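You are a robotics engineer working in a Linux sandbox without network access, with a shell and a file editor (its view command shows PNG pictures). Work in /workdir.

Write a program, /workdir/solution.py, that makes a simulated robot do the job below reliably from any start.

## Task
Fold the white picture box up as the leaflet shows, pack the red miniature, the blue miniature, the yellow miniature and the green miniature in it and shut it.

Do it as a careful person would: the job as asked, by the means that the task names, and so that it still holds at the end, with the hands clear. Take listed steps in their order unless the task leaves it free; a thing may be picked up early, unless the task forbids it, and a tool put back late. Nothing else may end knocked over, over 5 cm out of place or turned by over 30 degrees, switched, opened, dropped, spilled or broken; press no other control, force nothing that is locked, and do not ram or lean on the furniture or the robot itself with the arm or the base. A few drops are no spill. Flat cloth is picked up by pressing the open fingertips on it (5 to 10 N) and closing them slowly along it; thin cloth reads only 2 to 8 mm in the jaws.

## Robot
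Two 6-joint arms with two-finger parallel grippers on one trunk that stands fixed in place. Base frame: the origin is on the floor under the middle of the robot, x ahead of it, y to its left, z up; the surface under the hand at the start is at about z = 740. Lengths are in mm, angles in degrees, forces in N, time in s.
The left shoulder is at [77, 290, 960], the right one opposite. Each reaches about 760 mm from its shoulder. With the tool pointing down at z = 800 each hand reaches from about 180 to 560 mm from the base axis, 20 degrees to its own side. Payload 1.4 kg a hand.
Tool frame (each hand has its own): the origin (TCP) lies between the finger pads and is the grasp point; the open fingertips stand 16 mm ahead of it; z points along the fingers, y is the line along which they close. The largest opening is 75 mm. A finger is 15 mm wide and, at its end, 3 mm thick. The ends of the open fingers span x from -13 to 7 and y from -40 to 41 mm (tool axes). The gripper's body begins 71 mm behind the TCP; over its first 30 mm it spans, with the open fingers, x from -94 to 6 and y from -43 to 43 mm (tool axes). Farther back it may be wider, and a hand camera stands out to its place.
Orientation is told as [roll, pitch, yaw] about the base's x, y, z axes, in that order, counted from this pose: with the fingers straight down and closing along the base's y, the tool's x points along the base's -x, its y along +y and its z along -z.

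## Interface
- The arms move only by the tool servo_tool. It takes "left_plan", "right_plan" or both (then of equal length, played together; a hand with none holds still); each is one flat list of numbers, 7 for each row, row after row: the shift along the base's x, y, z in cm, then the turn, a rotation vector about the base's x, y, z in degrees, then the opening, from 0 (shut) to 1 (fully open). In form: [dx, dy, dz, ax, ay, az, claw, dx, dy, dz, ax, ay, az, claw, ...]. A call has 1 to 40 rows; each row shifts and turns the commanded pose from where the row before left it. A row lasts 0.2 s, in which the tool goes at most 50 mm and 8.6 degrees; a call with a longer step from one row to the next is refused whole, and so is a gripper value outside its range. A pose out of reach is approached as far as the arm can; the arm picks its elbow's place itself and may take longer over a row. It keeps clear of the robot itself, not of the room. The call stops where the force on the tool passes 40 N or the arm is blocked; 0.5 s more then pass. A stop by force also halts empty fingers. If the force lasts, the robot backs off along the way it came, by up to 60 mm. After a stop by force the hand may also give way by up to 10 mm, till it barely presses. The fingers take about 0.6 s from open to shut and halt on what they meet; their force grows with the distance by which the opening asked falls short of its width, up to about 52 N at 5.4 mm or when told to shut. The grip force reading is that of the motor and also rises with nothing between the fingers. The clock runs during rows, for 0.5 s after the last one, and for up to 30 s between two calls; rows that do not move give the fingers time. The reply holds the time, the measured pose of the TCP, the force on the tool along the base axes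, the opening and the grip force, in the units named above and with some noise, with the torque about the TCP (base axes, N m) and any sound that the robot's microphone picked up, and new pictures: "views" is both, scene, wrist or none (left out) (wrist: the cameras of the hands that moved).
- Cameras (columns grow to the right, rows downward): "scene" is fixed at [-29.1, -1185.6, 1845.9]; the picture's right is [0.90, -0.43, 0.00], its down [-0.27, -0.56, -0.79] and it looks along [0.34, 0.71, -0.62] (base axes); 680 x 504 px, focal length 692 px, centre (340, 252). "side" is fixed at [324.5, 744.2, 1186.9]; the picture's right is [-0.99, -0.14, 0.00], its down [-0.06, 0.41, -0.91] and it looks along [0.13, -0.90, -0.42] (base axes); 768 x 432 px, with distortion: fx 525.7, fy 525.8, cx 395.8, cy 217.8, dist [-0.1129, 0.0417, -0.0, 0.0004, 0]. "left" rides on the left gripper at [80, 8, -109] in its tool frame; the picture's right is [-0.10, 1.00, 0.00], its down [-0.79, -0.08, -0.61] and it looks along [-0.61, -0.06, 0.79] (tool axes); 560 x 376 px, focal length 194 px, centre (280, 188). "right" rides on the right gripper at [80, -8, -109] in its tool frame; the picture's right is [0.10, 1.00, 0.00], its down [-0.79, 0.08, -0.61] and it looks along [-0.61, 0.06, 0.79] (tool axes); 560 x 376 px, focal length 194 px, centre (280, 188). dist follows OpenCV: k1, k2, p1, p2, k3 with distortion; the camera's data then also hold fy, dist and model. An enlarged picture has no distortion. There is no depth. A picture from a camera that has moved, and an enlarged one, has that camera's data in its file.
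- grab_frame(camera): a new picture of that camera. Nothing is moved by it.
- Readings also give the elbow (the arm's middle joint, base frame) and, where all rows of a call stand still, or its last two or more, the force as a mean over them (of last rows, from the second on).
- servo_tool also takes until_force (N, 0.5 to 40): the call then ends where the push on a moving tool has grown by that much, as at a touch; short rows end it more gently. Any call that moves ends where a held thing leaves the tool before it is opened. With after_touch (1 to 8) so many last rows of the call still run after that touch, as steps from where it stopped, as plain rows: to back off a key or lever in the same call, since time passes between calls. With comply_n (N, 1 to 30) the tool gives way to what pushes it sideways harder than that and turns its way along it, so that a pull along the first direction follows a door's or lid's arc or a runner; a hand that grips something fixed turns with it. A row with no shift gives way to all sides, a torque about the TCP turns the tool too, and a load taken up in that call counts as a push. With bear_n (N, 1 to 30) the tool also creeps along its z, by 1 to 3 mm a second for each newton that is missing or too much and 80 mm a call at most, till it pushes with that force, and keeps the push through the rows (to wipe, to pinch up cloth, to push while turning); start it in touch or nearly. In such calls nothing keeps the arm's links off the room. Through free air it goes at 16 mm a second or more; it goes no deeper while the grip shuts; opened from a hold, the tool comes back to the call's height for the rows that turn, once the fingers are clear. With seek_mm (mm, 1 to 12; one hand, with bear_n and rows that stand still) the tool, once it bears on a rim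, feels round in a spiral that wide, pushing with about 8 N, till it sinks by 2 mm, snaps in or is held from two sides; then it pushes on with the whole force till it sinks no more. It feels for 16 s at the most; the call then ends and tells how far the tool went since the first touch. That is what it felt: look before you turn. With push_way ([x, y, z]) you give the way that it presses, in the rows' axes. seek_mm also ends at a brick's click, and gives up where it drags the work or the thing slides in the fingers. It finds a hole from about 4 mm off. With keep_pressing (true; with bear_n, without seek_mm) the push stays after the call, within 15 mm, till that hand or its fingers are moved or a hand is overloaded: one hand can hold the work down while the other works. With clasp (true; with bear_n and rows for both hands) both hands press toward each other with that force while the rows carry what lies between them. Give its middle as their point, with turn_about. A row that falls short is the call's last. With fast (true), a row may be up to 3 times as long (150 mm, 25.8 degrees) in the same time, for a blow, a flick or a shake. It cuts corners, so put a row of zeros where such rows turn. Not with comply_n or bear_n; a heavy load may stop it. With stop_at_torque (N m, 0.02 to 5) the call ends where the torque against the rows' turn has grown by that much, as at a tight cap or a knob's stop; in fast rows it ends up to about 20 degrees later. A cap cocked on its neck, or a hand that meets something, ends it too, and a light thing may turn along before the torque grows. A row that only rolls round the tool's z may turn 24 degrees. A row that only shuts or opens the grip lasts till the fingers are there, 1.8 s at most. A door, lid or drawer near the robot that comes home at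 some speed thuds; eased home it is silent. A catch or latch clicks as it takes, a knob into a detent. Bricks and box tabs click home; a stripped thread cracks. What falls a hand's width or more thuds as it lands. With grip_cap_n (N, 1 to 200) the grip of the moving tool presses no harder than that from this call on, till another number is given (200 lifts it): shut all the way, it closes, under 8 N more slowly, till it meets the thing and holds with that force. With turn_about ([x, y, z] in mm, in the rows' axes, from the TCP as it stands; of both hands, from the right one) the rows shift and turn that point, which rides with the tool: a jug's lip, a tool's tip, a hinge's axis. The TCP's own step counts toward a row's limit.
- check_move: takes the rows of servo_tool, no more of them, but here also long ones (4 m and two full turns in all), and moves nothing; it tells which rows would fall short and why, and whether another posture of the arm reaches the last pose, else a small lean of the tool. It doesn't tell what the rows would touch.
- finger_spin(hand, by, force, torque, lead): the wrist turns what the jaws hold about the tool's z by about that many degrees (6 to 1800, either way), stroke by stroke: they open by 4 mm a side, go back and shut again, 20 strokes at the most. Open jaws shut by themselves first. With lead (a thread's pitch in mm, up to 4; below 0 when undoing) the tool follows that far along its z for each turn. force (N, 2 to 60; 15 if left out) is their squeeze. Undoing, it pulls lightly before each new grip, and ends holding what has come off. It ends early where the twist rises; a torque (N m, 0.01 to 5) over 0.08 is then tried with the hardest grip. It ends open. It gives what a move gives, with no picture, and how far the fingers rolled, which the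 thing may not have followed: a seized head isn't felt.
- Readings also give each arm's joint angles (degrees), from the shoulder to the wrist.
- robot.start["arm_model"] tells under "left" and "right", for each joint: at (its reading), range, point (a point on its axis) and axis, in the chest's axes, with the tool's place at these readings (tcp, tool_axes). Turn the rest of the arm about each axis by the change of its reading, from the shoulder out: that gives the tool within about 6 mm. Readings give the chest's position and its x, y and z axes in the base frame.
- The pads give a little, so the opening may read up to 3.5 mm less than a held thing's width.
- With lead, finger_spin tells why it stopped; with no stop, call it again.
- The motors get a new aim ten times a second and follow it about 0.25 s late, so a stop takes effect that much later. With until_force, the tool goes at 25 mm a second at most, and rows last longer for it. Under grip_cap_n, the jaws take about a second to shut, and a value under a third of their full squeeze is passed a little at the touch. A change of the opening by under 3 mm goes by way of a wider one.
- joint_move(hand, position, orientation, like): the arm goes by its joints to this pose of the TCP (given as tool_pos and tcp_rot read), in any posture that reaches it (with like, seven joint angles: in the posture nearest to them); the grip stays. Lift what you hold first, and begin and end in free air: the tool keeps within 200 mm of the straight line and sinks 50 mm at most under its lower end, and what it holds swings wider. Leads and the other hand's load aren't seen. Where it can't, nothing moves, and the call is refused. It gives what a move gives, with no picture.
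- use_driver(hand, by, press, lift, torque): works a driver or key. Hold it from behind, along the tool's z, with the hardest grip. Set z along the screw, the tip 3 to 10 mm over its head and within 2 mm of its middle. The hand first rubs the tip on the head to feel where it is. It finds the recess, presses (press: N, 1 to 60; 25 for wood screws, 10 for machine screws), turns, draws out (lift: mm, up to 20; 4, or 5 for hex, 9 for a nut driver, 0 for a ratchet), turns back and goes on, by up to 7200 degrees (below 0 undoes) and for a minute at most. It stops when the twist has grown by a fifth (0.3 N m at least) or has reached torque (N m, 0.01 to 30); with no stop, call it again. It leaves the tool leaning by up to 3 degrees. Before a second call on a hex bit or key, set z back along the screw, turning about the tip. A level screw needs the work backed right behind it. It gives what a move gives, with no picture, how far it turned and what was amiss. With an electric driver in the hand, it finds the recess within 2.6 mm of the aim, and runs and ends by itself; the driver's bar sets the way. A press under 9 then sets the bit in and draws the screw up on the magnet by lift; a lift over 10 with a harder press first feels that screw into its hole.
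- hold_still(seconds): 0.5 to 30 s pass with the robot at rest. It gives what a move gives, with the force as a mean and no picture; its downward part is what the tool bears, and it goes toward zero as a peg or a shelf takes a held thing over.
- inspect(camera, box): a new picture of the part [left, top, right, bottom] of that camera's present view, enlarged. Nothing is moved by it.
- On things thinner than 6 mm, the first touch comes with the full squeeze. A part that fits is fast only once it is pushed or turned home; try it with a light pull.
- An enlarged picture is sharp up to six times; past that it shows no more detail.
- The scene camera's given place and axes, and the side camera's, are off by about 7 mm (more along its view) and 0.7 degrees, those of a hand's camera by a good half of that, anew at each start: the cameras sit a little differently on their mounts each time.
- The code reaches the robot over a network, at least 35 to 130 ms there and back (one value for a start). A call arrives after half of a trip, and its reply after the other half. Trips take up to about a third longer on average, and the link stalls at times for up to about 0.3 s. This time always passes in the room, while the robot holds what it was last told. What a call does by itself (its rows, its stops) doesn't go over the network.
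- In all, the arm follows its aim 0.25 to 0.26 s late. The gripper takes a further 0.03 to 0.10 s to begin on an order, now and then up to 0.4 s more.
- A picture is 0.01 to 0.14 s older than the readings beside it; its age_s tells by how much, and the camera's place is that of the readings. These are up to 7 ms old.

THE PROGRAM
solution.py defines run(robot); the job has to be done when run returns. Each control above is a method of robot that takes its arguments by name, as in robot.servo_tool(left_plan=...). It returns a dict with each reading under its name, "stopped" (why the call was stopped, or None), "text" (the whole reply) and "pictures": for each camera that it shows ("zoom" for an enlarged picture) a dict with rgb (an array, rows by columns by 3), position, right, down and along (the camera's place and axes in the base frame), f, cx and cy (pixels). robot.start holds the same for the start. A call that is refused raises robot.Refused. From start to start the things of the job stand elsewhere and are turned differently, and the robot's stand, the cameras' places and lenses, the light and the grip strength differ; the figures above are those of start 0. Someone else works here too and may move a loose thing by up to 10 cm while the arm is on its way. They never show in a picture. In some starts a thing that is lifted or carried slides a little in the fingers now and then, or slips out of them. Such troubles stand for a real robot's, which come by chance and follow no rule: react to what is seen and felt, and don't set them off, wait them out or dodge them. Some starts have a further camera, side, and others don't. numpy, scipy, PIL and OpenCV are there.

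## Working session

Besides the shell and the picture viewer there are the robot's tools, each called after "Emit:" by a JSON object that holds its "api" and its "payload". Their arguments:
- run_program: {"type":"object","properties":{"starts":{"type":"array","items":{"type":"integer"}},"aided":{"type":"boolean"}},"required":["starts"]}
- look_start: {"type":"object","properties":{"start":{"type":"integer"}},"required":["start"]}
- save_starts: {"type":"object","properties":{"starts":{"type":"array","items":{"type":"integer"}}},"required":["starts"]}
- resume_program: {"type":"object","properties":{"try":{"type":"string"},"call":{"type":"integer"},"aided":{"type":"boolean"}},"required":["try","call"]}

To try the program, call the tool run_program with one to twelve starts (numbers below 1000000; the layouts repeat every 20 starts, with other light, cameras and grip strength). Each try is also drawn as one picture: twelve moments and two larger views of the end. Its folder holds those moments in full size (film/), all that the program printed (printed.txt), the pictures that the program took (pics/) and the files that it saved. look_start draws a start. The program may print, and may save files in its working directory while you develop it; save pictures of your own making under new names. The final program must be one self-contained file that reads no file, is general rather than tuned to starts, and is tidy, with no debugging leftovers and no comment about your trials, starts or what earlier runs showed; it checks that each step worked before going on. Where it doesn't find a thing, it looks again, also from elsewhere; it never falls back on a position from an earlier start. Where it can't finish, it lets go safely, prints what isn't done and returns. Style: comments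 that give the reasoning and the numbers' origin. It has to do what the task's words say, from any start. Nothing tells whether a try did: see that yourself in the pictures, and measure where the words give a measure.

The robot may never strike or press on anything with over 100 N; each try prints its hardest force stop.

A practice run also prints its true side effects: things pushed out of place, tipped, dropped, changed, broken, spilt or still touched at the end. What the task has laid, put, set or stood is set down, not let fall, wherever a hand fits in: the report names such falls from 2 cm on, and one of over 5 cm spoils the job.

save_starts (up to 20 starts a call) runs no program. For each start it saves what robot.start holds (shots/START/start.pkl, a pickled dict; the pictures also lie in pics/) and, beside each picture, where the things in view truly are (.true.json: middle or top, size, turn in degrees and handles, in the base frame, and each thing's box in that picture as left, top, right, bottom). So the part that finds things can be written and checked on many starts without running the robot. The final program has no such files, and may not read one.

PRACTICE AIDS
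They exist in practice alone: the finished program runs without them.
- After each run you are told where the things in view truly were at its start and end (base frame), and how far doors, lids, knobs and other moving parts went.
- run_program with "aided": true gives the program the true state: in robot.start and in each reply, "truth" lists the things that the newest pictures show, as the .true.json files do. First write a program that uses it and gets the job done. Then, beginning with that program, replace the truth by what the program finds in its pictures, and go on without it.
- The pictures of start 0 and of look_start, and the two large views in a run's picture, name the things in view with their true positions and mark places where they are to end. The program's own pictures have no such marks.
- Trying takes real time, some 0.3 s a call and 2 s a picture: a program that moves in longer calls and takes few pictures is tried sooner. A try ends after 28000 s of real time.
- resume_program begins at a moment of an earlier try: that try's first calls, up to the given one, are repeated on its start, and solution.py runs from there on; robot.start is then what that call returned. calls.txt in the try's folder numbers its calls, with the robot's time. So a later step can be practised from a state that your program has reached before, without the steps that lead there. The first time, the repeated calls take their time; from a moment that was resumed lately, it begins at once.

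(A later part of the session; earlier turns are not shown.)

```bash
cd /workdir && ls && wc -l src/*.py && diff src_082/job.py src/job.py
```

```text
__pycache__
dry.py
dryall
fin
geo.py
last
lg
log.txt
mk
mont.py
pics
runs
shots
solution.py
src
src_072
src_074
src_075
src_076
src_077
src_080
src_081
src_081pre
src_082
start0
sum
x_forced.py
   415 src/arm.py
   220 src/box.py
   121 src/dev.py
    60 src/dev_old.py
    56 src/e_ear.py
    55 src/e_fold.py
    95 src/e_ratchet.py
   246 src/eye.py
   120 src/find.py
  1228 src/job.py
    69 src/lib0.py
  2685 total
319,320c319,320
<     def lift(self, arm):
<         """Takes the push off gently, so that the blank isn't flicked, and rises."""
---
>     def lift(self, arm, height=CLEAR):
>         """Takes the push off gently, so that the card isn't flicked, and rises."""
322c322
<         self.rise(arm)
---
>         self.rise(arm, height)
874a875,878
>         if not self.lid_stands():
>             self.crease_lid()
> 
>     def crease_lid(self):
880,881d883
<         if self.lid_stands():
<             return
895,897c897,901
<         # The fingers run down the lid to just above its hinge and stand the back wall up from there.
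<         for y, z, force in ((-155, 47, 0), (-139, 53, 3), (-116, 58, 5), (-96, 59, 5)):
<             arm.to(self.place(0, y, z), push=self.heading() @ vec(0, force, force / 5), step=8 if force else 20)
---
>         # The fingers run down the lid, over its hinge, and push the back wall itself upright: a push on the lid would
>         # crease the lid's hinge instead.
>         for y, z, force in ((-155, 47, 0), (-139, 53, 3), (-124, 50, 4), (-117, 36, 5), (-109, 30, 7), (-99, 30, 8)):
>             arm.to(self.place(0, y, z), push=self.heading() @ vec(0, force, 0), step=6 if force else 20)
>             if force: self.rig.go(); self.note('back lid', arm)  #DEV
899c903
<         self.note('back lid top', arm, 'scene')  #DEV
---
>         self.note('back lid side+ side- heel+ heel- ear+ ear-', arm)  #DEV
902a907
>         self.note('back lid side+ side- heel+ heel- ear+ ear-', arm)  #DEV
906c911
<         self.eye.expect(8, back=44, lid=17)
---
>         self.eye.expect(8, back=44, lid=max(15, self.angle('lid')))
1122c1127
<     def shut(self):
---
>     def swing_lid(self):
1126c1131,1132
<         the finger stands up and is drawn out when the flap's edge is past the wall's top.
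---
>         the finger stands up and is drawn out when the flap's edge is past the wall's top. Returns whether the lid
>         has gone all the way.
1138,1139c1144,1150
<         def press(bent, force):
<             arm.to(*pose(bent), push=self.heading() @ vec(0, sin(bent), cos(bent)) * force, step=5)
---
>         def press(*stages):
>             """Whether the lid gives way. Propped on a wall it holds the hand up, and more force would crush it."""
>             for bent, force in stages:
>                 arm.to(*pose(bent), push=self.heading() @ vec(0, sin(bent), cos(bent)) * force, step=5)
>             moved = self.rig.go()
>             self.note('back lid flap wing+ wing-', arm)  #DEV
>             return moved and arm.at()[2] < pose(stages[-1][0])[0][2] + 12
1149,1152c1160
<         for bent in (140, 148, 155, 160, 164):
<             press(bent, 2.5)
<         smooth = self.rig.go()
<         self.note('back lid flap wing+ wing-', arm)  #DEV
---
>         smooth = press((140, 2.5), (148, 2.5)) and press((155, 2.5), (160, 2.5), (164, 2.5))
1156,1165c1164,1169
<             self.rig.go()
<             for bent, force in ((167, 5), (170, 7), (172, 9), (174, 10)):
<                 press(bent, force)
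<             smooth = self.rig.go()
<             self.note('back lid flap', arm)  #DEV
<         horn.to(*guide(22), step=3).to(*guide(24, 0, 30), step=4).to(*guide(35, 20, 70), step=15).go()
<         if smooth:
<             press(180, 15)
<             smooth = arm.wait(10).go() and 32 < arm.at()[2] - TABLE < 46      # the shut box is 42 high
<             self.note('back lid flap wing+ wing-', arm)  #DEV
---
>             smooth = self.rig.go() and press((167, 5), (170, 7), (172, 9), (174, 10))
>             horn.to(*guide(22), step=3).to(*guide(24, 0, 30), step=4)
>         horn.to(*guide(35, 20, 70), step=10).go()
>         if smooth and press((180, 15)) and arm.wait(10).go():
>             self.lift(arm, 150)
>             return True
1167,1176c1171,1195
<         self.rise(arm, 150 if smooth else 260)
<         self.rig.go()
<         if smooth:
<             self.eye.expect(4.5, back=87, lid=93)
<             self.eye.expect(2, flap=85)
<         else:
<             self.eye.expect(10, back=45, lid=40)
<         self.overview()
<         if self.opened() < 165:
<             self.eye.expect(8, flap=60)
---
>         for bent in range(140, 50, -10):       # the lid follows the fingers back up
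>             arm.to(*pose(bent), step=20)
>         return False
> 
>     def is_shut(self):
>         """Whether the last look shows the lid level, and the front wall's top, which a flap left outside would hide."""
>         _, share = self.eye.support(self.shots, self.eye.angles, BLANK.moves[:, PANEL['top']])
>         return self.opened() > 174 and share > POOR
> 
>     def shut(self):
>         """The back wall has to come up before the lid comes down, or the wings land on the heels.
> 
>         A lid that is down already is only looked at: pressing one that is wedged would crush the box.
>         """
>         if self.opened() < 130:
>             self.fold_flap()
>             if self.angle('back') < self.angle('lid') + 8:
>                 self.crease_lid()
>             if self.swing_lid():
>                 self.eye.expect(4.5, back=87, lid=93)
>                 self.eye.expect(2, flap=85)
>             else:
>                 self.eye.expect(10, back=45, lid=35, flap=60)
>             self.overview()
>         if not self.is_shut():
```

```bash
cd /workdir && cat src/job.py
```

```text
# ---------------------------------------------------------------------------------------------------------------------
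# The job
# ---------------------------------------------------------------------------------------------------------------------
# A crease takes about 0.25 N m. Its first 15 degrees spring back whole; held for some seconds it keeps about 0.6 of the
# angle it was bent to. So each fold is taken well past its place and held there. The light blank slides before a crease
# yields, so it is either held down or folded against the table. No push is over 28 N, which with the joints' friction
# stays under the robot's stop at 40 N.

CLEAR = 75.0                               # a height above all of the box but its lid
FRONT = ('front', 'top', 'inner')
EDGE = vec(6, 0, 16)                       # the fingertips' straight edge, on the camera's side (tool axes)
ROLL_X = -40                               # where the front wall is worked: at the near tab, toward the holding hand
SIDE = 39.0                                # from a side's hinge to its edge
SLOTS = vec((39, -32), (-39, -32), (39, 32), (-39, 32))      # the miniatures' places: 8 and 14 mm between them
TRIES = 6                                  # for each step


class Pinch:
    """One hand's work on a side that lies flat or slants: one fingertip stands on the hinge, the other outside.

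    `along` is the place on the hinge, and the hand leans by `lean` to its own side, so that the arms keep apart.
    Its attitude is the inner fingertip's inset from the hinge, the opening, and the roll about the hinge.
    """

    def __init__(self, job, arm, name, along, lean):
        self.job, self.arm, self.name = job, arm, name
        self.axis = BLANK.axis[PANEL[name]]
        self.out = np.cross(UP, self.axis)
        self.hinge = BLANK.pivot[PANEL[name]] + np.abs(self.axis) * along + UP * CARD / 2
        self.upright = turn(-arm.own * lean, 0, 0) @ turn(0, 0, -arm.own * 90) @ DOWN
        self.corner = -6 * np.sign(self.upright[2, 0])           # the fingertips' lower corner
        self.inward = -np.sign(self.upright[:, 1] @ self.out)    # which finger is the inner one

    def R(self, roll):
        return self.job.heading() @ turn(self.axis * roll) @ self.upright

    def anchor(self, opening):
        return vec(self.corner, self.inward * opening / 2, 16)

    def spot(self, inset, height=0.0):
        return self.job.place(*(self.hinge - self.out * inset + UP * height))

    def force(self, down):
        """At the near side a part of the push goes away from the robot, where the soft arm would else skid to."""
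        return vec(down / 4 * max(0, 1 - self.roll / 30) * (self.out[0] < 0), 0, -down)

    def aim(self, inset, opening, roll):
        self.inset, self.opening, self.wide, self.roll = inset, opening, opening, roll

    def straddle(self, angle, shift=0.0):
        """The outer fingertip comes down 6 mm beyond the edge of a side that stands at this angle."""
        inset = (-1.5 if angle < 16 else 3) + shift
        self.aim(inset, inset + SIDE * cos(angle) + 6, -0.5)

    def target(self, height):
        return self.spot(self.inset, height), self.R(self.roll), self.anchor(self.opening)

    def land(self, down, both=False):
        """Comes down and bears on the inner fingertip, or on both."""
        self.arm.settle().to(*self.target(10), step=8).to(*self.target(0), step=3)
        self.foot = self.anchor(0 if both else self.opening)
        self.arm.to(point=self.foot, push=self.force(down))

    def ease(self):
        """Takes off what the push reads over 31 N, for closing the fingers adds to it."""
        excess = np.linalg.norm(self.arm.force()) - 31
        if excess > 0:
            self.arm.to(point=self.foot, push=self.arm.push * (1 - excess / np.linalg.norm(self.arm.push)))

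    def bite(self, force, lift=0.0):
        """Closes by a millimetre at a time until the outer finger bears on the card's edge; returns whether it does.

        The grip grows by about 10 N for each millimetre ordered beyond the touch, so one long order would shoot the
        blank out from under the inner finger.
        """
        arm = self.arm
        if not arm.wait(1, claw=arm.opening() - 5.5).go():
            return False
        for k in range(9):
            self.job.trace(arm)  #DEV
            if arm.grip() > force:
                break
            if k > 2 and lift:
                self.opening = arm.opening()
                self.tilt(self.roll + lift, 1)
            if not arm.wait(1, claw=min(arm.claw - 1.05, arm.opening() - 2.2)).go():
                return False
        self.opening = arm.opening()
        return arm.grip() > 5

    def tilt(self, roll, step):
        self.roll = roll
        self.arm.to(R=self.R(roll), point=self.anchor(self.opening), push=self.arm.push, step=step)

    def twist(self, roll, down):
        """Rolls on about the inner fingertip, closing a little where the grip has slackened."""
        self.roll = roll
        order = self.arm.claw - (1.05 if self.arm.grip() < 11 else 0)
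        self.arm.to(*self.target(0), self.force(down), order, 2)

    def leave(self):
        self.arm.to(point=self.anchor(self.opening), push=-UP * 4, claw=self.wide + 4, step=3)
        self.arm.to(self.spot(5, 6), self.R(3), self.anchor(self.wide + 4), step=7)
        self.job.rise(self.arm)


class Job:
    def __init__(self, robot):
        self.robot, self.rig = robot, Rig(robot)
        self.arms = self.left, self.right = self.rig.left, self.rig.right
        self.eye = Tracker(self.rig)
        self.box = self.eye.box                # x, y, z and yaw, shared with the tracker
        self.tints, self.shots = {}, []        # each camera's view of the table's colour; the last look's shots
        self.outset = 0                        # by how much a far table edge moves the work outward
        self.board = np.zeros((0, 2))          # points along the drying board's near edge
        self.row = None                        # the middle of the row of miniatures
        self.minis, self.packed = {}, {}       # each miniature's pose in the room, and in the box if it lies there
        self.load = None                       # while one is carried: the arm, the pose it came from, the hand's tilt

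    def heading(self):
        return turn(0, 0, self.box[3])

    def place(self, *point):
        """A point of the box, in the room."""
        return self.box[:3] + self.heading() @ vec(*point)

    def angle(self, name):
        return self.eye.angles[PANEL[name]]

    def frame(self, name, **angles):
        """A panel's turn and shift, if some hinges stood at these angles."""
        R, t = BLANK.frames(self.box, [angles.get(n, a) for n, a in zip(BLANK.names, self.eye.angles)])
        return R[PANEL[name]], t[PANEL[name]]

    def on(self, name, point, **angles):
        """Where a point of the flat blank goes with its panel."""
        R, t = self.frame(name, **angles)
        return t + R @ vec(*point)

    def stance(self, arm, lean, yaw):
        """The hand turned so that its camera is on its own side (at a yaw of 90), and leaning to that side."""
        return self.heading() @ turn(-arm.own * lean, 0, 0) @ turn(0, 0, -arm.own * yaw) @ DOWN

    # ----- Looking

    def view(self, camera):
        return View(self.robot.grab_frame(camera=camera)['pictures'][camera], self.tints[camera])

    def doubt_lid(self, by=8):
        self.eye.expect(by, back=self.angle('back'), lid=self.angle('lid'))

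    def doubt_sides(self):
        self.eye.expect(4.5, **{name: min(self.angle(name), 80) for name in ('side+', 'side-')})

    def look(self, *arms):
        """Updates the model from these hands' cameras. If it doesn't fit, what may have happened is tried in turn."""
        eye = self.eye
        views = [self.view(arm.name) for arm in arms]
        self.shots = [eye.take(arm, view) for arm, view in zip(arms, views)]
        eye.loosen(3, 1.5)
        x, P = eye.x.copy(), eye.P.copy()
        self.looked(self.shots, None)  #DEV
        fits = []
        for guess in ('as known', 'front sprung', 'lid moved', 'box moved'):
            eye.x[:], eye.P = x, P.copy()
            if guess == 'front sprung':
                if self.angle('top') < 20 or self.rig.clicks >= 2:
                    continue
                eye.expect(10, front=53, top=40, inner=0.7 * self.angle('inner'))
            if guess == 'lid moved':
                self.doubt_lid(10)
            if guess == 'box moved':
                eye.relocate(*find_box([self.view('scene'), *views], eye.angles, self.box[[0, 1, 3]], (120, 120, 36)))
            score, *rest = eye.fit(self.shots)
            fits.append((score - 10 * len(fits), *rest))      # a rarer event has to fit clearly better
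            _, share, eye.x[:], eye.P = max(fits, key=lambda fit: fit[0])
            if share > GOOD:
                break
        for shot in self.shots:
            eye.aim(*shot)
        self.looked(self.shots, fits)  #DEV
        if share < POOR:
            eye.x[:], eye.P = x, P
            raise Trouble('the box is not to be seen')
        return views

    def sight(self, *arms):
        """The last look before a touch. If the box has moved meanwhile, the approach has to be planned anew."""
        before = self.box.copy()
        self.look(*arms)
        if (np.abs(self.box - before) > (15, 15, 15, 8)).any():
            raise Trouble('the box has moved')

    def shown(self, name):
        """Whether the last look bears out a panel's angle, or at least doesn't speak against it."""
        return self.eye.support(self.shots, self.eye.angles, BLANK.moves[:, PANEL[name]])[0] > -1

    def overview(self, aside=0, ahead=None):
        """Looks with both hands from above the lid's reach: at the box, or at the table `ahead` mm out."""
        x, pitch = (np.interp(ahead or self.box[0], (350, 580), span) for span in ((365, 430), (-7, -20)))
        y = aside + (0 if ahead else np.clip(self.box[1] - 30, -30, 40))
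        R = turn(0, pitch, 0) @ DOWN
        self.gather({arm: (vec(x, arm.own * max(70, arm.own * y + 130), TABLE + 230), R, SHUT_TIP, SPAN)
                     for arm in self.arms})
        return self.look(*self.arms)

    def check(self, name, least):
        """Makes sure that a panel stands at an angle or more, from other places if it wasn't seen well."""
        for aside in (0, 110):
            if self.eye.doubts()[PANEL[name]] > 6:
                self.let_go()
                self.overview(aside)
        if self.angle(name) < least:
            raise Trouble('the %s stands at only %.0f degrees' % (name, self.angle(name)))

    def locate(self):
        """Finds the flat blank roughly, anywhere within the arms' common reach."""
        views = {name: View(self.robot.start['pictures'][name]) for name in ('scene', 'left', 'right')}
        for arm in self.arms:
            self.eye.take(arm, views[arm.name])
        for name, view in views.items():
            view.tint = self.tints[name] = table_tint(view)
        self.box[2] = TABLE
        self.eye.relocate(*find_box(views.values(), self.eye.angles, vec(370, 50, 0), (150, 240, 48)))

    def calibrate(self):
        """Looks at the blank from three unlike postures, which tells the arms' errors from the blank's place."""
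        pictures = {arm: [] for arm in self.arms}
        stations = (40, 150, 150, -20, 0, -20), (90, 130, 110, -10, -20, -75), (60, 130, 100, -35, 0, 30)
        for ahead, aside, height, roll, pitch, yaw in stations:
            for arm in self.arms:
                x, y = max(self.box[0] + ahead, 340), np.clip(self.box[1] - 60, -60, 60) + arm.own * aside
                R = turn(roll * arm.own, pitch, 0) @ turn(0, 0, yaw * arm.own) @ DOWN
                arm.swing(arm.posture((x, y, TABLE + height), R), SPAN)
            self.rig.go()
            for arm, view in zip(self.arms, self.look(*self.arms)):
                pictures[arm].append(view)
        self.outset = max(0, table_edge(pictures[self.left] + pictures[self.right]) - 230)
        for arm in self.arms:
            self.eye.see_fingers(arm, pictures[arm])

    def survey(self):
        """Finds every miniature, from further places if one is hidden. The nearer camera's word counts."""
        missing = set(CHROMA)
        board, box = (0, 580), (0, None)
        for station in [*((box, board) if self.packed else (board, box)), (110, 580), (-110, 580)]:
            views = self.overview(*station)
            for colour in list(missing):
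                found = [(np.linalg.norm(pose[:3] - view.eye), pose) for view in views
                         for pose in [self.find_mini(view, colour)] if pose is not None]
                if found:
                    self.note_mini(colour, min(found, key=lambda entry: entry[0])[1])
                    missing.remove(colour)
            if not missing:
                return
        for colour in missing - set(self.packed):
            raise Trouble('the %s miniature is not to be seen' % colour)

    def find_mini(self, view, colour, floor=BOARD_TOP):
        return find_mini(view, colour, self.eye.frames(), floor)

    def note_mini(self, colour, pose):
        self.minis[colour] = pose
        local = (self.heading().T @ (pose[:3] - self.box[:3]))[:2]
        self.packed.pop(colour, None)
        if np.abs(local).max() < 80:
            self.packed[colour] = local

    def find_board(self):
        """The drying board mustn't be pushed about. Its near edge lies half its width before the miniatures' row."""
        self.survey()
        poses = np.array(list(self.minis.values()))
        self.row = np.median(poses, 0)
        heading = turn(0, 0, self.row[3])[:2, :2]
        self.board = np.array([pose[:2] + heading @ (-42.5, y) for pose in poses for y in range(-45, 46, 5)])

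    # ----- Moving through the air

    def card(self):
        """Points all over the box, as balls of no size."""
        points = np.vstack([dots @ R.T + t for dots, R, t in zip(BLANK.dots, *self.eye.frames())])
        return np.c_[points, np.zeros(len(points))]

    def route(self, arm, place, R, point=SHUT_TIP, claw=None):
        claw = arm.claw if claw is None else claw
        route = Route(arm, self.other(arm), self.card(), max(claw, arm.claw))
        path = route.find(arm.posture(place, R, point))
        self.routed(route, path)  #DEV
        for q in path:
            arm.swing(q, arm.claw if len(path) > 1 and q is path[0] else claw)
        return arm

    def other(self, arm):
        return self.right if arm is self.left else self.left

    def travel(self, arm, *target, **options):
        for _ in range(3):
            if self.route(arm, *target, **options).go() and np.linalg.norm(arm.pose()[0] - arm.goal()[0]) < 30:
                return
            arm.resync()
        raise Trouble('the %s arm is held up' % arm.name)

    def gather(self, targets):
        """Brings the arms to their targets, first the one that moves away from the other."""
< truncated lines 307-907 >
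...lf.note('back lid side+ side- heel+ heel- ear+ ear-', arm)  #DEV
        for bent in range(115, 40, -10):
            arm.to(*pose(bent), step=20)
        self.rig.go()
        self.eye.expect(8, back=44, lid=max(15, self.angle('lid')))
        self.look_at_lid()
        if not self.lid_stands():
            raise Trouble('the lid does not stay up')

    # ----- Leaflet 7: the wings and the flap in

    def edge_grip(self, name, point, out, lean, **angles):
        """The jaws on a point of a panel, pointing from the lid's end toward its hinge, turned inward by `lean`."""
        R, t = self.frame(name, **angles)
        z, x = vec(-out * sin(lean), cos(lean), 0), vec(-out * cos(lean), -sin(lean), 0)
        return t + R @ vec(*point, CARD / 2), R @ np.c_[x, np.cross(z, x), z]

    def grip_edge(self, pose, hover):
        self.travel(self.right, *pose(hover), claw=50)
        self.sight(self.right)
        self.right.settle().to(*pose(0), step=10).wait(1, claw=0).go()
        if self.right.opening() < 1:
            self.doubt_lid()
            raise Trouble('the edge of the lid is not in the fingers')

    def fold_wing(self, name):
        """Twists a wing by its upper end. It has to rest over 81 degrees to pass inside the side as the lid shuts."""
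        arm, side = self.right, 1 if name.endswith('+') else -1

        def pose(angle, off=0):
            return self.edge_grip(name, (side * (110 + off * sin(10)), -285 - off * cos(10)), side, 10, **{name: angle})
        start = self.angle(name)
        if start > 81:
            return
        self.raise_lid()
        self.hold_at(345, 65, -20)
        self.grip_edge(lambda off: pose(start, off), 50)
        for angle in np.arange(start + 10, 150, 7):
            arm.to(*pose(angle))
        arm.to(*pose(152)).go()
        self.rig.hold(15)
        self.note('back lid flap ' + name, arm)  #DEV
        folded = arm.opening() > 1
        for angle in range(145, 84, -10):
            arm.to(*pose(angle))
        arm.wait(1, claw=22).to(*pose(85, 55), step=15).go()
        self.eye.expect(2 if folded else 12, **{name: 86 if folded else 45})
        self.look_at_lid()
        self.check(name, 81)

    def fold_near_wing(self):
        self.fold_wing('wing-')

    def fold_far_wing(self):
        self.fold_wing('wing+')

    def fold_flap(self):
        """Twists the flap to rest at some 65 degrees. The lid is let down meanwhile, or the wrist would run out."""
        arm, start = self.right, self.angle('flap')

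        def pose(angle, lowered=0, off=0):
            return self.edge_grip('flap', (-off * sin(35), -329 - off * cos(35)), 1, -35, flap=angle,
                                  back=self.angle('back') - lowered)
        if start > 52:
            return
        self.hold_at(335, 20, 20)
        self.grip_edge(lambda off: pose(start, 0, off), 55)
        low = max(0, self.opened() - 36)
        for angle in np.arange(112, start + 4, -8)[::-1]:
            arm.to(*pose(angle, min(low, (angle - start) / 2)))
        self.rig.hold(10)
        self.note('back lid flap', arm)  #DEV
        folded = arm.opening() > 1
        for angle in range(104, 63, -8):
            arm.to(*pose(angle, low * np.interp(angle, (64, 104), (0.5, 1))))
        arm.wait(1, claw=30).to(*pose(64, low / 2, 60), step=15).go()
        self.eye.expect(3 if folded else 12, flap=65 if folded else 30, back=self.angle('back') - low / 2)
        self.look_at_lid()
        self.check('flap', 52)

    # ----- The miniatures

    def mini_grip(self, pose, tilt, height=0):
        """Across a miniature's width, with the hand tilted outward and its lower corner 2 mm off the board."""
        heading = turn(0, 0, pose[3])
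        place = pose[:3] + heading @ vec(-5 - 0.3 * height, 0, 2 + 6 * sin(tilt) + height)
        return place, heading @ turn(0, -tilt, 0) @ DOWN

    def reach_for(self, pose, slot):
        """The arm and the least tilt that reach both a miniature and its place, with reach to spare if possible."""
        poses = pose, vec(*self.place(*slot, CARD), self.box[3])
        for spare in (15, 4):
            for tilt in range(6, 40, 3):
                for arm in sorted(self.arms, key=lambda arm: -arm.own * pose[1]):
                    try:
                        if min(arm.chain.room(arm.posture(*self.mini_grip(end + (ahead, 0, 0, 0), tilt, height)))
                               for end in poses for height in (0, 70) for ahead in (0, spare)) > 3:
                            return arm, tilt
                    except Unreachable:
                        pass
        raise Trouble('a miniature is out of reach')

    def leeway(self, pose, slot):
        """The room between the box and the hand at a miniature; none if it is out of reach or the lid hides it."""
        try:
            arm, tilt = self.reach_for(pose, slot)
            if self.left.chain.room(self.left.posture(*self.front_grip(60))) < 12:
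                return 0
        except Trouble:
            return 0
        place, R = self.mini_grip(pose, tilt, 50)
        camera = place + R @ (self.eye.camera_in_tool(arm)[0] - SHUT_TIP)
        if BLANK.hidden(*self.eye.frames(), camera, mini_corners(pose), -1).mean() > 0.4:
            return 0
        return gap(arm.chain.balls(arm.posture(*self.mini_grip(pose, tilt)), SPAN), self.card())

    def make_way(self, pose, slot):
        """If the hand has no room at a miniature, the box goes to the nearest place that leaves it plenty."""
        if self.leeway(pose, slot) > 8:
            return
        here = self.box.copy()
        spots = [vec(x, y) for x in range(360, max(int(here[0]), 360) + 6, 15) for y in range(-100, 141, 20)
                 if not self.stands(x, y, 0)]
        for spot in sorted(spots, key=lambda spot: np.linalg.norm(spot - here[:2])):
            self.box[[0, 1, 3]] = *spot, 0
            room = self.leeway(pose, slot)
            self.box[:] = here
            if room > 25:
                self.put_box(*spot)
                return

    def holds_mini(self, arm):
        return 45 < arm.opening() < 56

    def held(self, arm, colour):
        if not self.holds_mini(arm):
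            raise Trouble('the %s miniature is not in the fingers' % colour)

    def pick(self, colour, slot):
        """Looks again from just above the miniature, follows it if it has moved, and lifts it.

        Returns the arm, its tilt, and the middle of the miniature's underside in tool axes.
        """
        for _ in range(3):
            known = self.minis[colour]
            self.make_way(known, slot)
            arm, tilt = self.reach_for(known, slot)
            self.park(self.other(arm))
            self.chose(arm, tilt, known)  #DEV
            self.travel(arm, *self.mini_grip(known, tilt, 50), claw=SPAN)
            pose = self.find_mini(self.look(arm)[0], colour)
            if pose is None:
                break
            self.minis[colour] = pose
            if np.abs(pose - known).max() < 12:      # the open jaws clear it by that much
                arm.settle().to(*self.mini_grip(pose, tilt, 18), step=10).go()
                arm.settle().to(*self.mini_grip(pose, tilt), step=5).wait(1, claw=44).go()
                self.held(arm, colour)
                self.load = arm, pose, tilt
                p, R = arm.pose()
                arm.to(*self.mini_grip(pose, tilt, 58), step=10).go()
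                return arm, tilt, R.T @ (pose[:3] - p) * (1, 0, 1)
        raise Trouble('the %s miniature has moved' % colour)

    def put_back(self):
        """Sets a carried miniature down where it came from."""
        arm, pose, tilt = self.load
        if self.holds_mini(arm):
            self.route(arm, *self.mini_grip(pose, tilt, 58)).go()
            arm.settle().to(*self.mini_grip(pose, tilt), step=5).to(push=-UP * 3).go()
            arm.wait(2, claw=62).to(*self.mini_grip(pose, tilt, 70), step=10).go()
        self.load = None

    def free_slot(self):
        """The first place that no miniature lies in, else the one with most room."""
        def space(slot):
            return min((np.max(np.abs(slot - other) / (70, 64)) for other in self.packed.values()), default=2)
        return max(SLOTS, key=lambda slot: min(space(slot), 0.95))

    def stow(self, colour):
        """Carries a miniature over its place, sees how it lies in the fingers by now, and lowers it till it bears."""
        slot = self.free_slot()
        arm, tilt, foot = self.pick(colour, slot)

        def over(height):
            return self.place(*slot, CARD + height), self.heading() @ turn(0, -tilt, 0) @ DOWN, foot
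        for _ in range(3):
            self.held(arm, colour)
            before = self.box.copy()
            self.travel(arm, *over(60))
            view, = self.look(arm)
            if np.abs(self.box - before).max() < 12:
                break
        self.held(arm, colour)
        p, R = arm.pose()
        seen = self.find_mini(view, colour, arm.at(foot)[2])
        if seen is not None:
            self.in_hand(R.T @ (seen[:3] - p) - foot)  #DEV
            foot = R.T @ (seen[:3] - p) * (1, 0, 1)
        arm.settle().to(*over(20), step=8).go()
        arm.settle().to(*over(0), step=3).to(point=foot, push=-UP * 3).go()
        self.note('', arm)  #DEV
        arm.wait(2, claw=58).to(*over(70), step=10).go()      # wider would push its neighbour
        self.packed[colour], self.load = slot, None
        self.stowed(colour)  #DEV

    def pack(self):
        """The box goes close before the row, so that the way is short and one tilt of the hand suits both its ends."""
        x = max(360, self.row[0] - 172)
        self.put_box(x, np.clip(self.row[1] - 15, max(-80, x - 450), 120))
        self.survey()
        for colour in CHROMA:
            if colour not in self.packed:
                self.stow(colour)
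        self.survey()
        if len(self.packed) < len(CHROMA):
            raise Trouble('a miniature lies outside the box')

    # ----- Leaflet 8: shut, with the wings and the flap inside

    def swing_lid(self):
        """The right hand swings the lid down. The flap enters only when bent to 95 degrees, more than it rests at.

        So a finger of the left hand lies on the front wall's inner edge as a shoehorn: the flap slides down it, and
        the finger stands up and is drawn out when the flap's edge is past the wall's top. Returns whether the lid
        has gone all the way.
        """
        arm, horn = self.right, self.left
        corner = vec(0, -17, 7)                # on the inner finger's pad, at an opening of 34

        def pose(bent):
            return self.lid_pose(bent, np.interp(bent, (55, 110), (-305, -235)), np.interp(bent, (55, 165), (55, 28)))

        def guide(tilt, height=0, drawn=0):
            R = self.heading() @ turn(-tilt, 0, 0) @ DOWN
            return self.place(0, 88.2, 42 + height) - R[:, 2] * drawn, R, corner

        def press(*stages):
            """Whether the lid gives way. Propped on a wall it holds the hand up, and more force would crush it."""
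            for bent, force in stages:
                arm.to(*pose(bent), push=self.heading() @ vec(0, sin(bent), cos(bent)) * force, step=5)
            moved = self.rig.go()
            self.note('back lid flap wing+ wing-', arm)  #DEV
            return moved and arm.at()[2] < pose(stages[-1][0])[0][2] + 12
        self.put_box(np.clip(self.box[0], 350, 375), np.clip(self.box[1], 0, 40))
        start = self.opened()
        self.travel(horn, *guide(52, 20), claw=34)
        behind = self.on('lid', (0, np.interp(start, (55, 110), (-305, -235)), -30))
        self.travel(arm, behind, pose(start)[1], claw=0)
        self.sight(horn, arm)
        horn.settle().to(*guide(52), step=3).to(point=corner, push=-UP * 3).go()
        for bent in np.arange(start - 10, 135, 6):
            arm.to(*pose(bent), step=15)
        smooth = press((140, 2.5), (148, 2.5)) and press((155, 2.5), (160, 2.5), (164, 2.5))
        if smooth:
            for tilt, force in ((44, 3), (36, 2), (28, 1), (15, 0)):
                horn.to(*guide(tilt), -UP * force, step=3)
            smooth = self.rig.go() and press((167, 5), (170, 7), (172, 9), (174, 10))
            horn.to(*guide(22), step=3).to(*guide(24, 0, 30), step=4)
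        horn.to(*guide(35, 20, 70), step=10).go()
        if smooth and press((180, 15)) and arm.wait(10).go():
            self.lift(arm, 150)
            return True
        arm.to(step=3)
        for bent in range(140, 50, -10):       # the lid follows the fingers back up
            arm.to(*pose(bent), step=20)
        return False

    def is_shut(self):
        """Whether the last look shows the lid level, and the front wall's top, which a flap left outside would hide."""
        _, share = self.eye.support(self.shots, self.eye.angles, BLANK.moves[:, PANEL['top']])
        return self.opened() > 174 and share > POOR

    def shut(self):
        """The back wall has to come up before the lid comes down, or the wings land on the heels.

        A lid that is down already is only looked at: pressing one that is wedged would crush the box.
        """
        if self.opened() < 130:
            self.fold_flap()
            if self.angle('back') < self.angle('lid') + 8:
                self.crease_lid()
            if self.swing_lid():
                self.eye.expect(4.5, back=87, lid=93)
                self.eye.expect(2, flap=85)
            else:
                self.eye.expect(10, back=45, lid=35, flap=60)
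            self.overview()
        if not self.is_shut():
            raise Trouble('the lid does not stay shut')

    def attempt(self, step):
        """Does a step. After trouble it lets go, looks at the whole box and tries again from what it sees."""
        for tries in range(TRIES):
            try:
                if tries:
                    self.let_go()
                    self.overview()
                step(self)
                self.rig.go()
                return True
            except Trouble as trouble:
                print('Trouble: %s.' % trouble)
                self.troubled(trouble)  #DEV
        return False


STEPS = [(Job.locate, 'finding the blank'), (Job.calibrate, 'measuring the arms'),
         (Job.find_board, 'finding the miniatures'), (Job.fold_far_side, 'the far side'),
         (Job.fold_near_side, 'the near side'), (Job.fold_ears, 'the ears'), (Job.fold_front, 'the front wall'),
         (Job.raise_lid, 'raising the lid'), (Job.fold_near_wing, 'the near wing'), (Job.fold_far_wing, 'the far wing'),
         (Job.fold_flap, 'the flap'), (Job.pack, 'packing the miniatures'), (Job.shut, 'shutting the lid')]


def run(robot):
    job = Job(robot)
    for k, (step, _) in enumerate(STEPS):
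        if not job.attempt(step):
            job.attempt(Job.let_go)
            print('Not done: %s.' % ', '.join(name for _, name in STEPS[k:]))
            return
    print('The box is folded, packed and shut.')
```

```bash
cd /workdir && sed -n 305,620p src/job.py
```

```text
    def gather(self, targets):
        """Brings the arms to their targets, first the one that moves away from the other."""
        for arm in sorted(targets, key=lambda arm: arm.own * (arm.at() - targets[arm][0])[1]):
            self.travel(arm, *targets[arm])

    def park(self, arm):
        self.travel(arm, vec(330, arm.own * 360, TABLE + 235), DOWN, claw=SPAN)

    def rise(self, arm, height=CLEAR):
        p, R = arm.goal()
        tip = p + R @ SHUT_TIP
        if tip[2] < TABLE + height - 3:
            arm.to(vec(*tip[:2], TABLE + height), step=20)

    def lift(self, arm, height=CLEAR):
        """Takes the push off gently, so that the card isn't flicked, and rises."""
        arm.to(step=3)
        self.rise(arm, height)

    def let_go(self):
        """Gets both hands off the work, wherever they are. A miniature is set down first."""
        self.rig.go()
        if self.load:
            self.put_back()
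        for arm in self.arms:
            if arm.at()[2] < TABLE + CLEAR - 10 or arm.grip() > 5:
                arm.to(step=3).wait(1, claw=min(SPAN, arm.opening() + 22) if arm.opening() > 1 else 0)
                try:
                    p, R = arm.goal()
                    arm.to(p - R[:, 2] * 25, step=10)
                    self.rise(arm)
                except Unreachable:
                    pass            # it has backed off as far as its joints allow
                arm.go()

    # ----- Placing the blank: square to the robot, with the lid to the right, where both hands reach all of it

    def press(self, spots, force, lean=15, opening=SPAN, square=True):
        """Stands each arm's fingertips on its spot of the blank, square to the blank or else to the robot."""
        undo = np.eye(3) if square else self.heading().T
        self.gather({arm: (self.place(*spot, 16), undo @ self.stance(arm, lean, 90), EDGE, opening)
                     for arm, spot in spots.items()})
        self.sight(*spots)
        for arm, spot in spots.items():
            arm.settle().to(self.place(*spot, CARD), point=EDGE, step=3).to(point=EDGE, push=-UP * force)
        self.rig.go()

    def drag(self, goal):
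        """Slides the flat blank under two fingertips, which hold it a little better than the table does.

        At 13 N the table drags with some 6.5 N on each; what the soft arms still fall short is pushed on after.
        """
        spots = {}
        for arm, y in ((self.left, 86), (self.right, -142)):
            spots[arm] = (-82 if self.place(-82, y, 0)[0] > 240 + self.outset else 82, y)      # where the table is
        self.press(spots, 13, lean=18, opening=0, square=False)
        start = {arm: self.place(*spot, CARD) for arm, spot in spots.items()}
        ways = {arm: (goal[:3] + (*spot, CARD) - start[arm]) * 1.1 for arm, spot in spots.items()}      # 10 % slip
        extra = {arm: ways[arm] / max(4, np.linalg.norm(ways[arm])) * 6.5 for arm in spots}
        legs = int(max(np.linalg.norm(way) for way in ways.values()) / 60) + 1
        for share in [*(np.arange(1, legs + 1) / legs), 1, 1]:
            for arm in spots:
                arm.to(start[arm] + ways[arm] * share, point=EDGE, push=extra[arm] - UP * 13, step=10)
            self.rig.go()
            for arm in spots:
                extra[arm] = np.clip(extra[arm] + arm.lack(EDGE) * (1, 1, 0), -12, 12)
        for arm in spots:
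            arm.to(point=EDGE, push=-UP * 13)
            self.lift(arm)
            arm.wait(1, claw=SPAN)
        self.rig.go()
        self.box[:] = goal
        self.eye.loosen(8, 3)
        self.look(*self.arms)

    def handle(self, height, tipped=0, unfolded=0):
        """The left hand's grip on the standing far side, clear of its ear if that is folded in.

        The base is taken as tipped up about the near side's hinge, and the far side as bent back by `unfolded`.
        """
        angle = self.angle('side+') - unfolded
        tip = turn(0, -tipped, 0)
        y = (65 if self.angle('ear+') < 45 else 20) + height * 0.6
        point = vec(-91.5, 0, CARD / 2) + tip @ vec(183 + height * cos(angle), y, height * sin(angle))
        R = self.heading() @ tip @ turn(0, 90 - angle, 0) @ turn(-33, 0, 0) @ turn(0, 0, -90) @ DOWN
        return self.place(*point), R

    def take_handle(self):
        self.travel(self.left, *self.handle(55), claw=36)
        self.sight(self.left)
        self.left.settle().to(*self.handle(14), step=8).wait(1, claw=0).go()
        if self.left.opening() < 1:            # card reads about 2, empty jaws 0
            raise Trouble('the far side is not in the fingers')

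    def leave_handle(self):
        self.left.to(*self.handle(14), step=8).wait(1, claw=30)
        self.rise(self.left)
        self.left.wait(1, claw=SPAN).go()
        self.eye.loosen(5, 2)

    def carry(self, goal):
        """Moves the blank by its far side, with that side just off the table."""
        self.park(self.right)
        self.take_handle()
        self.left.to(*self.handle(14, 3), step=8)
        self.box[:] = goal
        self.left.to(*self.handle(14, 3), step=12).go()
        self.left.insist(2)
        self.leave_handle()
        self.look(self.left)

    def room(self, y):
        """How far out the squared blank can lie at this y before it meets the drying board."""
        R, t = BLANK.frames(vec(0, y, 0, 0), self.eye.angles)
        rim = BLANK.rim(R, t, vec(0, 0, 1000))[0]
        level = np.abs(rim[:, 1:2] - self.board[:, 1]) < 10
        return (self.board[:, 0] - rim[:, :1])[level].min(initial=1000)

    def slide(self, x, y, margin):
        """Brings the blank to x, y, but no nearer the board than the margin. It is less fussy with each try."""
        goal = vec(min(x + self.outset, self.room(y) - margin - 3), y, self.box[2], 0)
        for tries in range(TRIES):
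            if (np.abs(goal - self.box) < (8 + 2 * tries, 25, 9, 4 + tries / 2)).all():
                return
            if self.angle('side+') > 65:
                self.carry(goal)
            else:
                self.drag(goal)
        raise Trouble('the blank does not slide into place')

    # ----- Leaflet 2: both sides up

    def lever(self, shift, *hands):
        """Raises a side by its edge: the hands clamp it from edge to hinge and roll up about the hinge.

        A flat side takes both hands, for one lifts too little by friction. One of them first catches the edge, with
        both fingertips down, and tilts it off the table so that the other's outer finger gets below it.
        """
        angle = self.angle(hands[0].name)
        catcher = hands[-1] if angle < 7 else None
        for hand in hands:
            if hand is catcher:
                hand.aim(13, SIDE + 17, -3)
            else:
                hand.straddle(angle, shift)
        self.gather({hand.arm: (*hand.target(SIDE * sin(angle) + 22), hand.opening) for hand in hands})
        self.sight(*[hand.arm for hand in hands])
        for hand in hands:
            hand.land(23, both=hand is catcher)
        good = self.rig.go()
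        for hand in hands:
            self.trace(hand.arm, 1)  #DEV
            hand.ease()
        good = good and self.rig.go()
        if good and catcher:
            good = catcher.bite(8.5)
            catcher.tilt(3, 1.1)
            self.rig.go()
        for hand in hands:
            if good and hand is catcher:       # the other holds the edge now, so this one can move to the hinge
                hand.arm.wait(1, claw=hand.opening + 7).go()
                hand.straddle(7, shift)
                hand.arm.to(step=3).to(*hand.target(14), claw=hand.opening, step=8, gradually=True).go()
                hand.land(23)
                self.rig.go()
                hand.ease()
                self.rig.go()
            good = good and hand.bite(12.5, 0.4)
        for roll in (5, 10, 16, 24, 32, 41, 50) if good else ():      # the wrists allow about 60
            for hand in hands:
                hand.twist(roll, np.interp(roll + angle, (20, 50), (23, 10)))
            self.rig.go()
            if max(hand.arm.grip() for hand in hands) < 1:
                break
            if roll in (10, 50): self.probe(hands[0])  #DEV
        else:
            self.rig.hold(5)
        for hand in hands:
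            hand.leave()
        self.rig.go()
        self.eye.expect(12, **{hands[0].name: max(0, 0.6 * (max(angle, 7) + hands[0].roll - 15))})

    def prise(self):
        """Starts the near side's crease, where the hands have no room to lever: too close to the robot's trunk.

        The right hand pins that side to the table, and the left tips the rest of the blank up by the far side.
        """
        self.travel(self.left, *self.handle(55), claw=36)
        self.press({self.right: (-103, -62)}, 20, lean=23, opening=0)
        self.take_handle()
        way = [(tipped, tipped * 0.3) for tipped in range(5, 61, 5)]      # the far side gives, which spares the wrist
        for tipped, unfolded in way:
            self.left.to(*self.handle(14, tipped, unfolded), push=turn(0, -tipped, 0) @ UP * min(2, tipped / 10))
        self.rig.hold(10)
        self.note('side- side+')  #DEV
        for tipped, unfolded in way[-2:3:-1]:
            self.left.to(*self.handle(14, tipped, unfolded))
        self.lift(self.right.wait(len(self.left.rows)))
        self.rig.go()
        self.left.to(*self.handle(14, 10), step=8)
        self.leave_handle()
        self.eye.expect(12, **{'side-': 33})

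    def overfold(self, hand, final):
        """Shuts the jaws on a slanting side while the inner finger holds the base down, and rolls on past upright."""
        start, arm = self.angle(hand.name), hand.arm
        hand.aim(12, 12 + SIDE * cos(start) + 8, 0)
        self.travel(arm, *hand.target(SIDE * sin(start) + 15), hand.opening)
        self.sight(arm)
        hand.land(12)
        arm.wait(1, claw=hand.opening - 8).go()
        for roll, share in ((8, 0.7), (15, 0.5), (22, 0.35), (29, 0.2), (35, 0), (45, 0), (final, 0)):
            hand.roll, hand.opening = roll, max(CARD, hand.wide * share)
            hand.inset = min(hand.inset, max(CARD, hand.opening / 3))
            arm.to(*hand.target(0), hand.force(10), hand.wide * share, 3, True).go()
        self.rig.hold(15)
        self.note(hand.name)  #DEV
        folded = arm.opening() > 1
        arm.to(hand.spot(CARD), hand.R(20), hand.anchor(CARD), -UP * 4, step=4).go()
        arm.to(hand.spot(10, 2), hand.R(5), hand.anchor(30), claw=30, step=5)
        self.rise(arm)
        self.rig.go()
        self.eye.expect(4.5 if folded else 12, **{hand.name: 83 if folded else start})

    def crease(self, name):
        """Works a side until it rests over 74 degrees, each time by the means that suits its angle.

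        The far side needs a finger's room before the board. Repeated tries set the fingertips a little in or out.
        """
        far = name == 'side+'
        for shift in (0, 0, 2, -1, 3, 0, 2, -2, 4, 0, 2, -1):
            angle = self.angle(name)
            if angle > 74:
                return
            self.slide(*((338, 0, 24) if far else (362, 0, 2)))
            if angle < 16 and not far:
                self.prise()
            elif angle < 16:
                self.lever(shift, Pinch(self, self.left, name, 72, 20), Pinch(self, self.right, name, -72, 22))
            else:
                self.park(self.right)
                hand = Pinch(self, self.left, name, 30, 20 if far else 20 + self.outset / 4)
                if angle < 33:
                    self.lever(shift, hand)
                else:
                    self.overfold(hand, 55 if far else 51)
            self.look(self.left)
        self.check(name, 74)

    def fold_far_side(self):
        self.crease('side+')

    def fold_near_side(self):
        self.crease('side-')

    # ----- Leaflet 3: the four ears in

    def sweep(self, arm, name, final):
        """Pushes an ear round to an angle with the shut fingertips on its outer face, holds it, and backs off."""
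        side, end = np.sign(BLANK.outline[PANEL[name]][0, 0]), np.sign(BLANK.pivot[PANEL[name], 1])
        R = self.stance(arm, 0, -55)
        if side > 0:
            R = turn(0, -10, 0) @ R

        def spot(angle, height=0):
            point = side * np.interp(angle, (-10, 25), (117, 108)), end * 126, -6
            return self.on(name, point, **{name: angle}) + UP * height
        start = self.angle(name) - 30
        self.eye.expect(6, **{name: self.angle(name)})
        self.travel(arm, spot(start, 45), R, claw=0)
        self.sight(arm)
        arm.settle().to(spot(start), step=8)
        for angle in np.arange(start + 12, final, 12):
            arm.to(spot(angle), step=8)
        arm.to(spot(final)).go()
        arm.insist(3)
        self.rig.hold(10)
        arm.to(spot(120), step=8).to(spot(95), step=8).to(spot(70), step=8).to(spot(70, 50), step=15).go()
        self.eye.expect(10, **{name: 0.6 * final})
        self.look(arm)
        if not self.shown(name):               # it may have slipped off the fingers, and then stands anywhere
            self.travel(arm, spot(0, 70), R)
            self.eye.expect(30, **{name: 45})
            self.look(arm)

    def tuck(self, arm, name, enough):
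        """Sweeps an ear until it rests at a right angle: that takes some 155 degrees, and more where it falls short."""
        final = 158 if name.endswith('+') else 153
        for _ in range(4):
            if self.angle(name) > enough:
                return
            self.sweep(arm, name, final)
            final = min(175, final + (92 - self.angle(name)) / 0.6)
        self.check(name, enough - 5)

    def fold_ears(self):
        """Each hand folds the ears at its own end, while the other holds the blank down at the other end."""
        self.slide(366, 0, 2)
        for arm, y, pair, enough in ((self.left, -150, 'ear', 78), (self.right, 140, 'heel', 84)):
            if min(self.angle(pair + '+'), self.angle(pair + '-')) > enough:
                continue
            self.park(arm)
            self.doubt_sides()
            self.press({self.other(arm): (0, y)}, 20)
            for name in (pair + '+', pair + '-'):
                self.tuck(arm, name, enough)
            self.lift(self.other(arm))
            self.rise(arm)
            self.rig.go()

    # ----- Leaflet 4 and 5: the front wall up, and its inner wall rolled over the ears till the tabs click

    def straighten(self):
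        """Sweeping the ears has bent the far side out, and under 80 degrees its ear's corner jams the wall's top."""
        self.park(self.right)
        self.take_handle()
```

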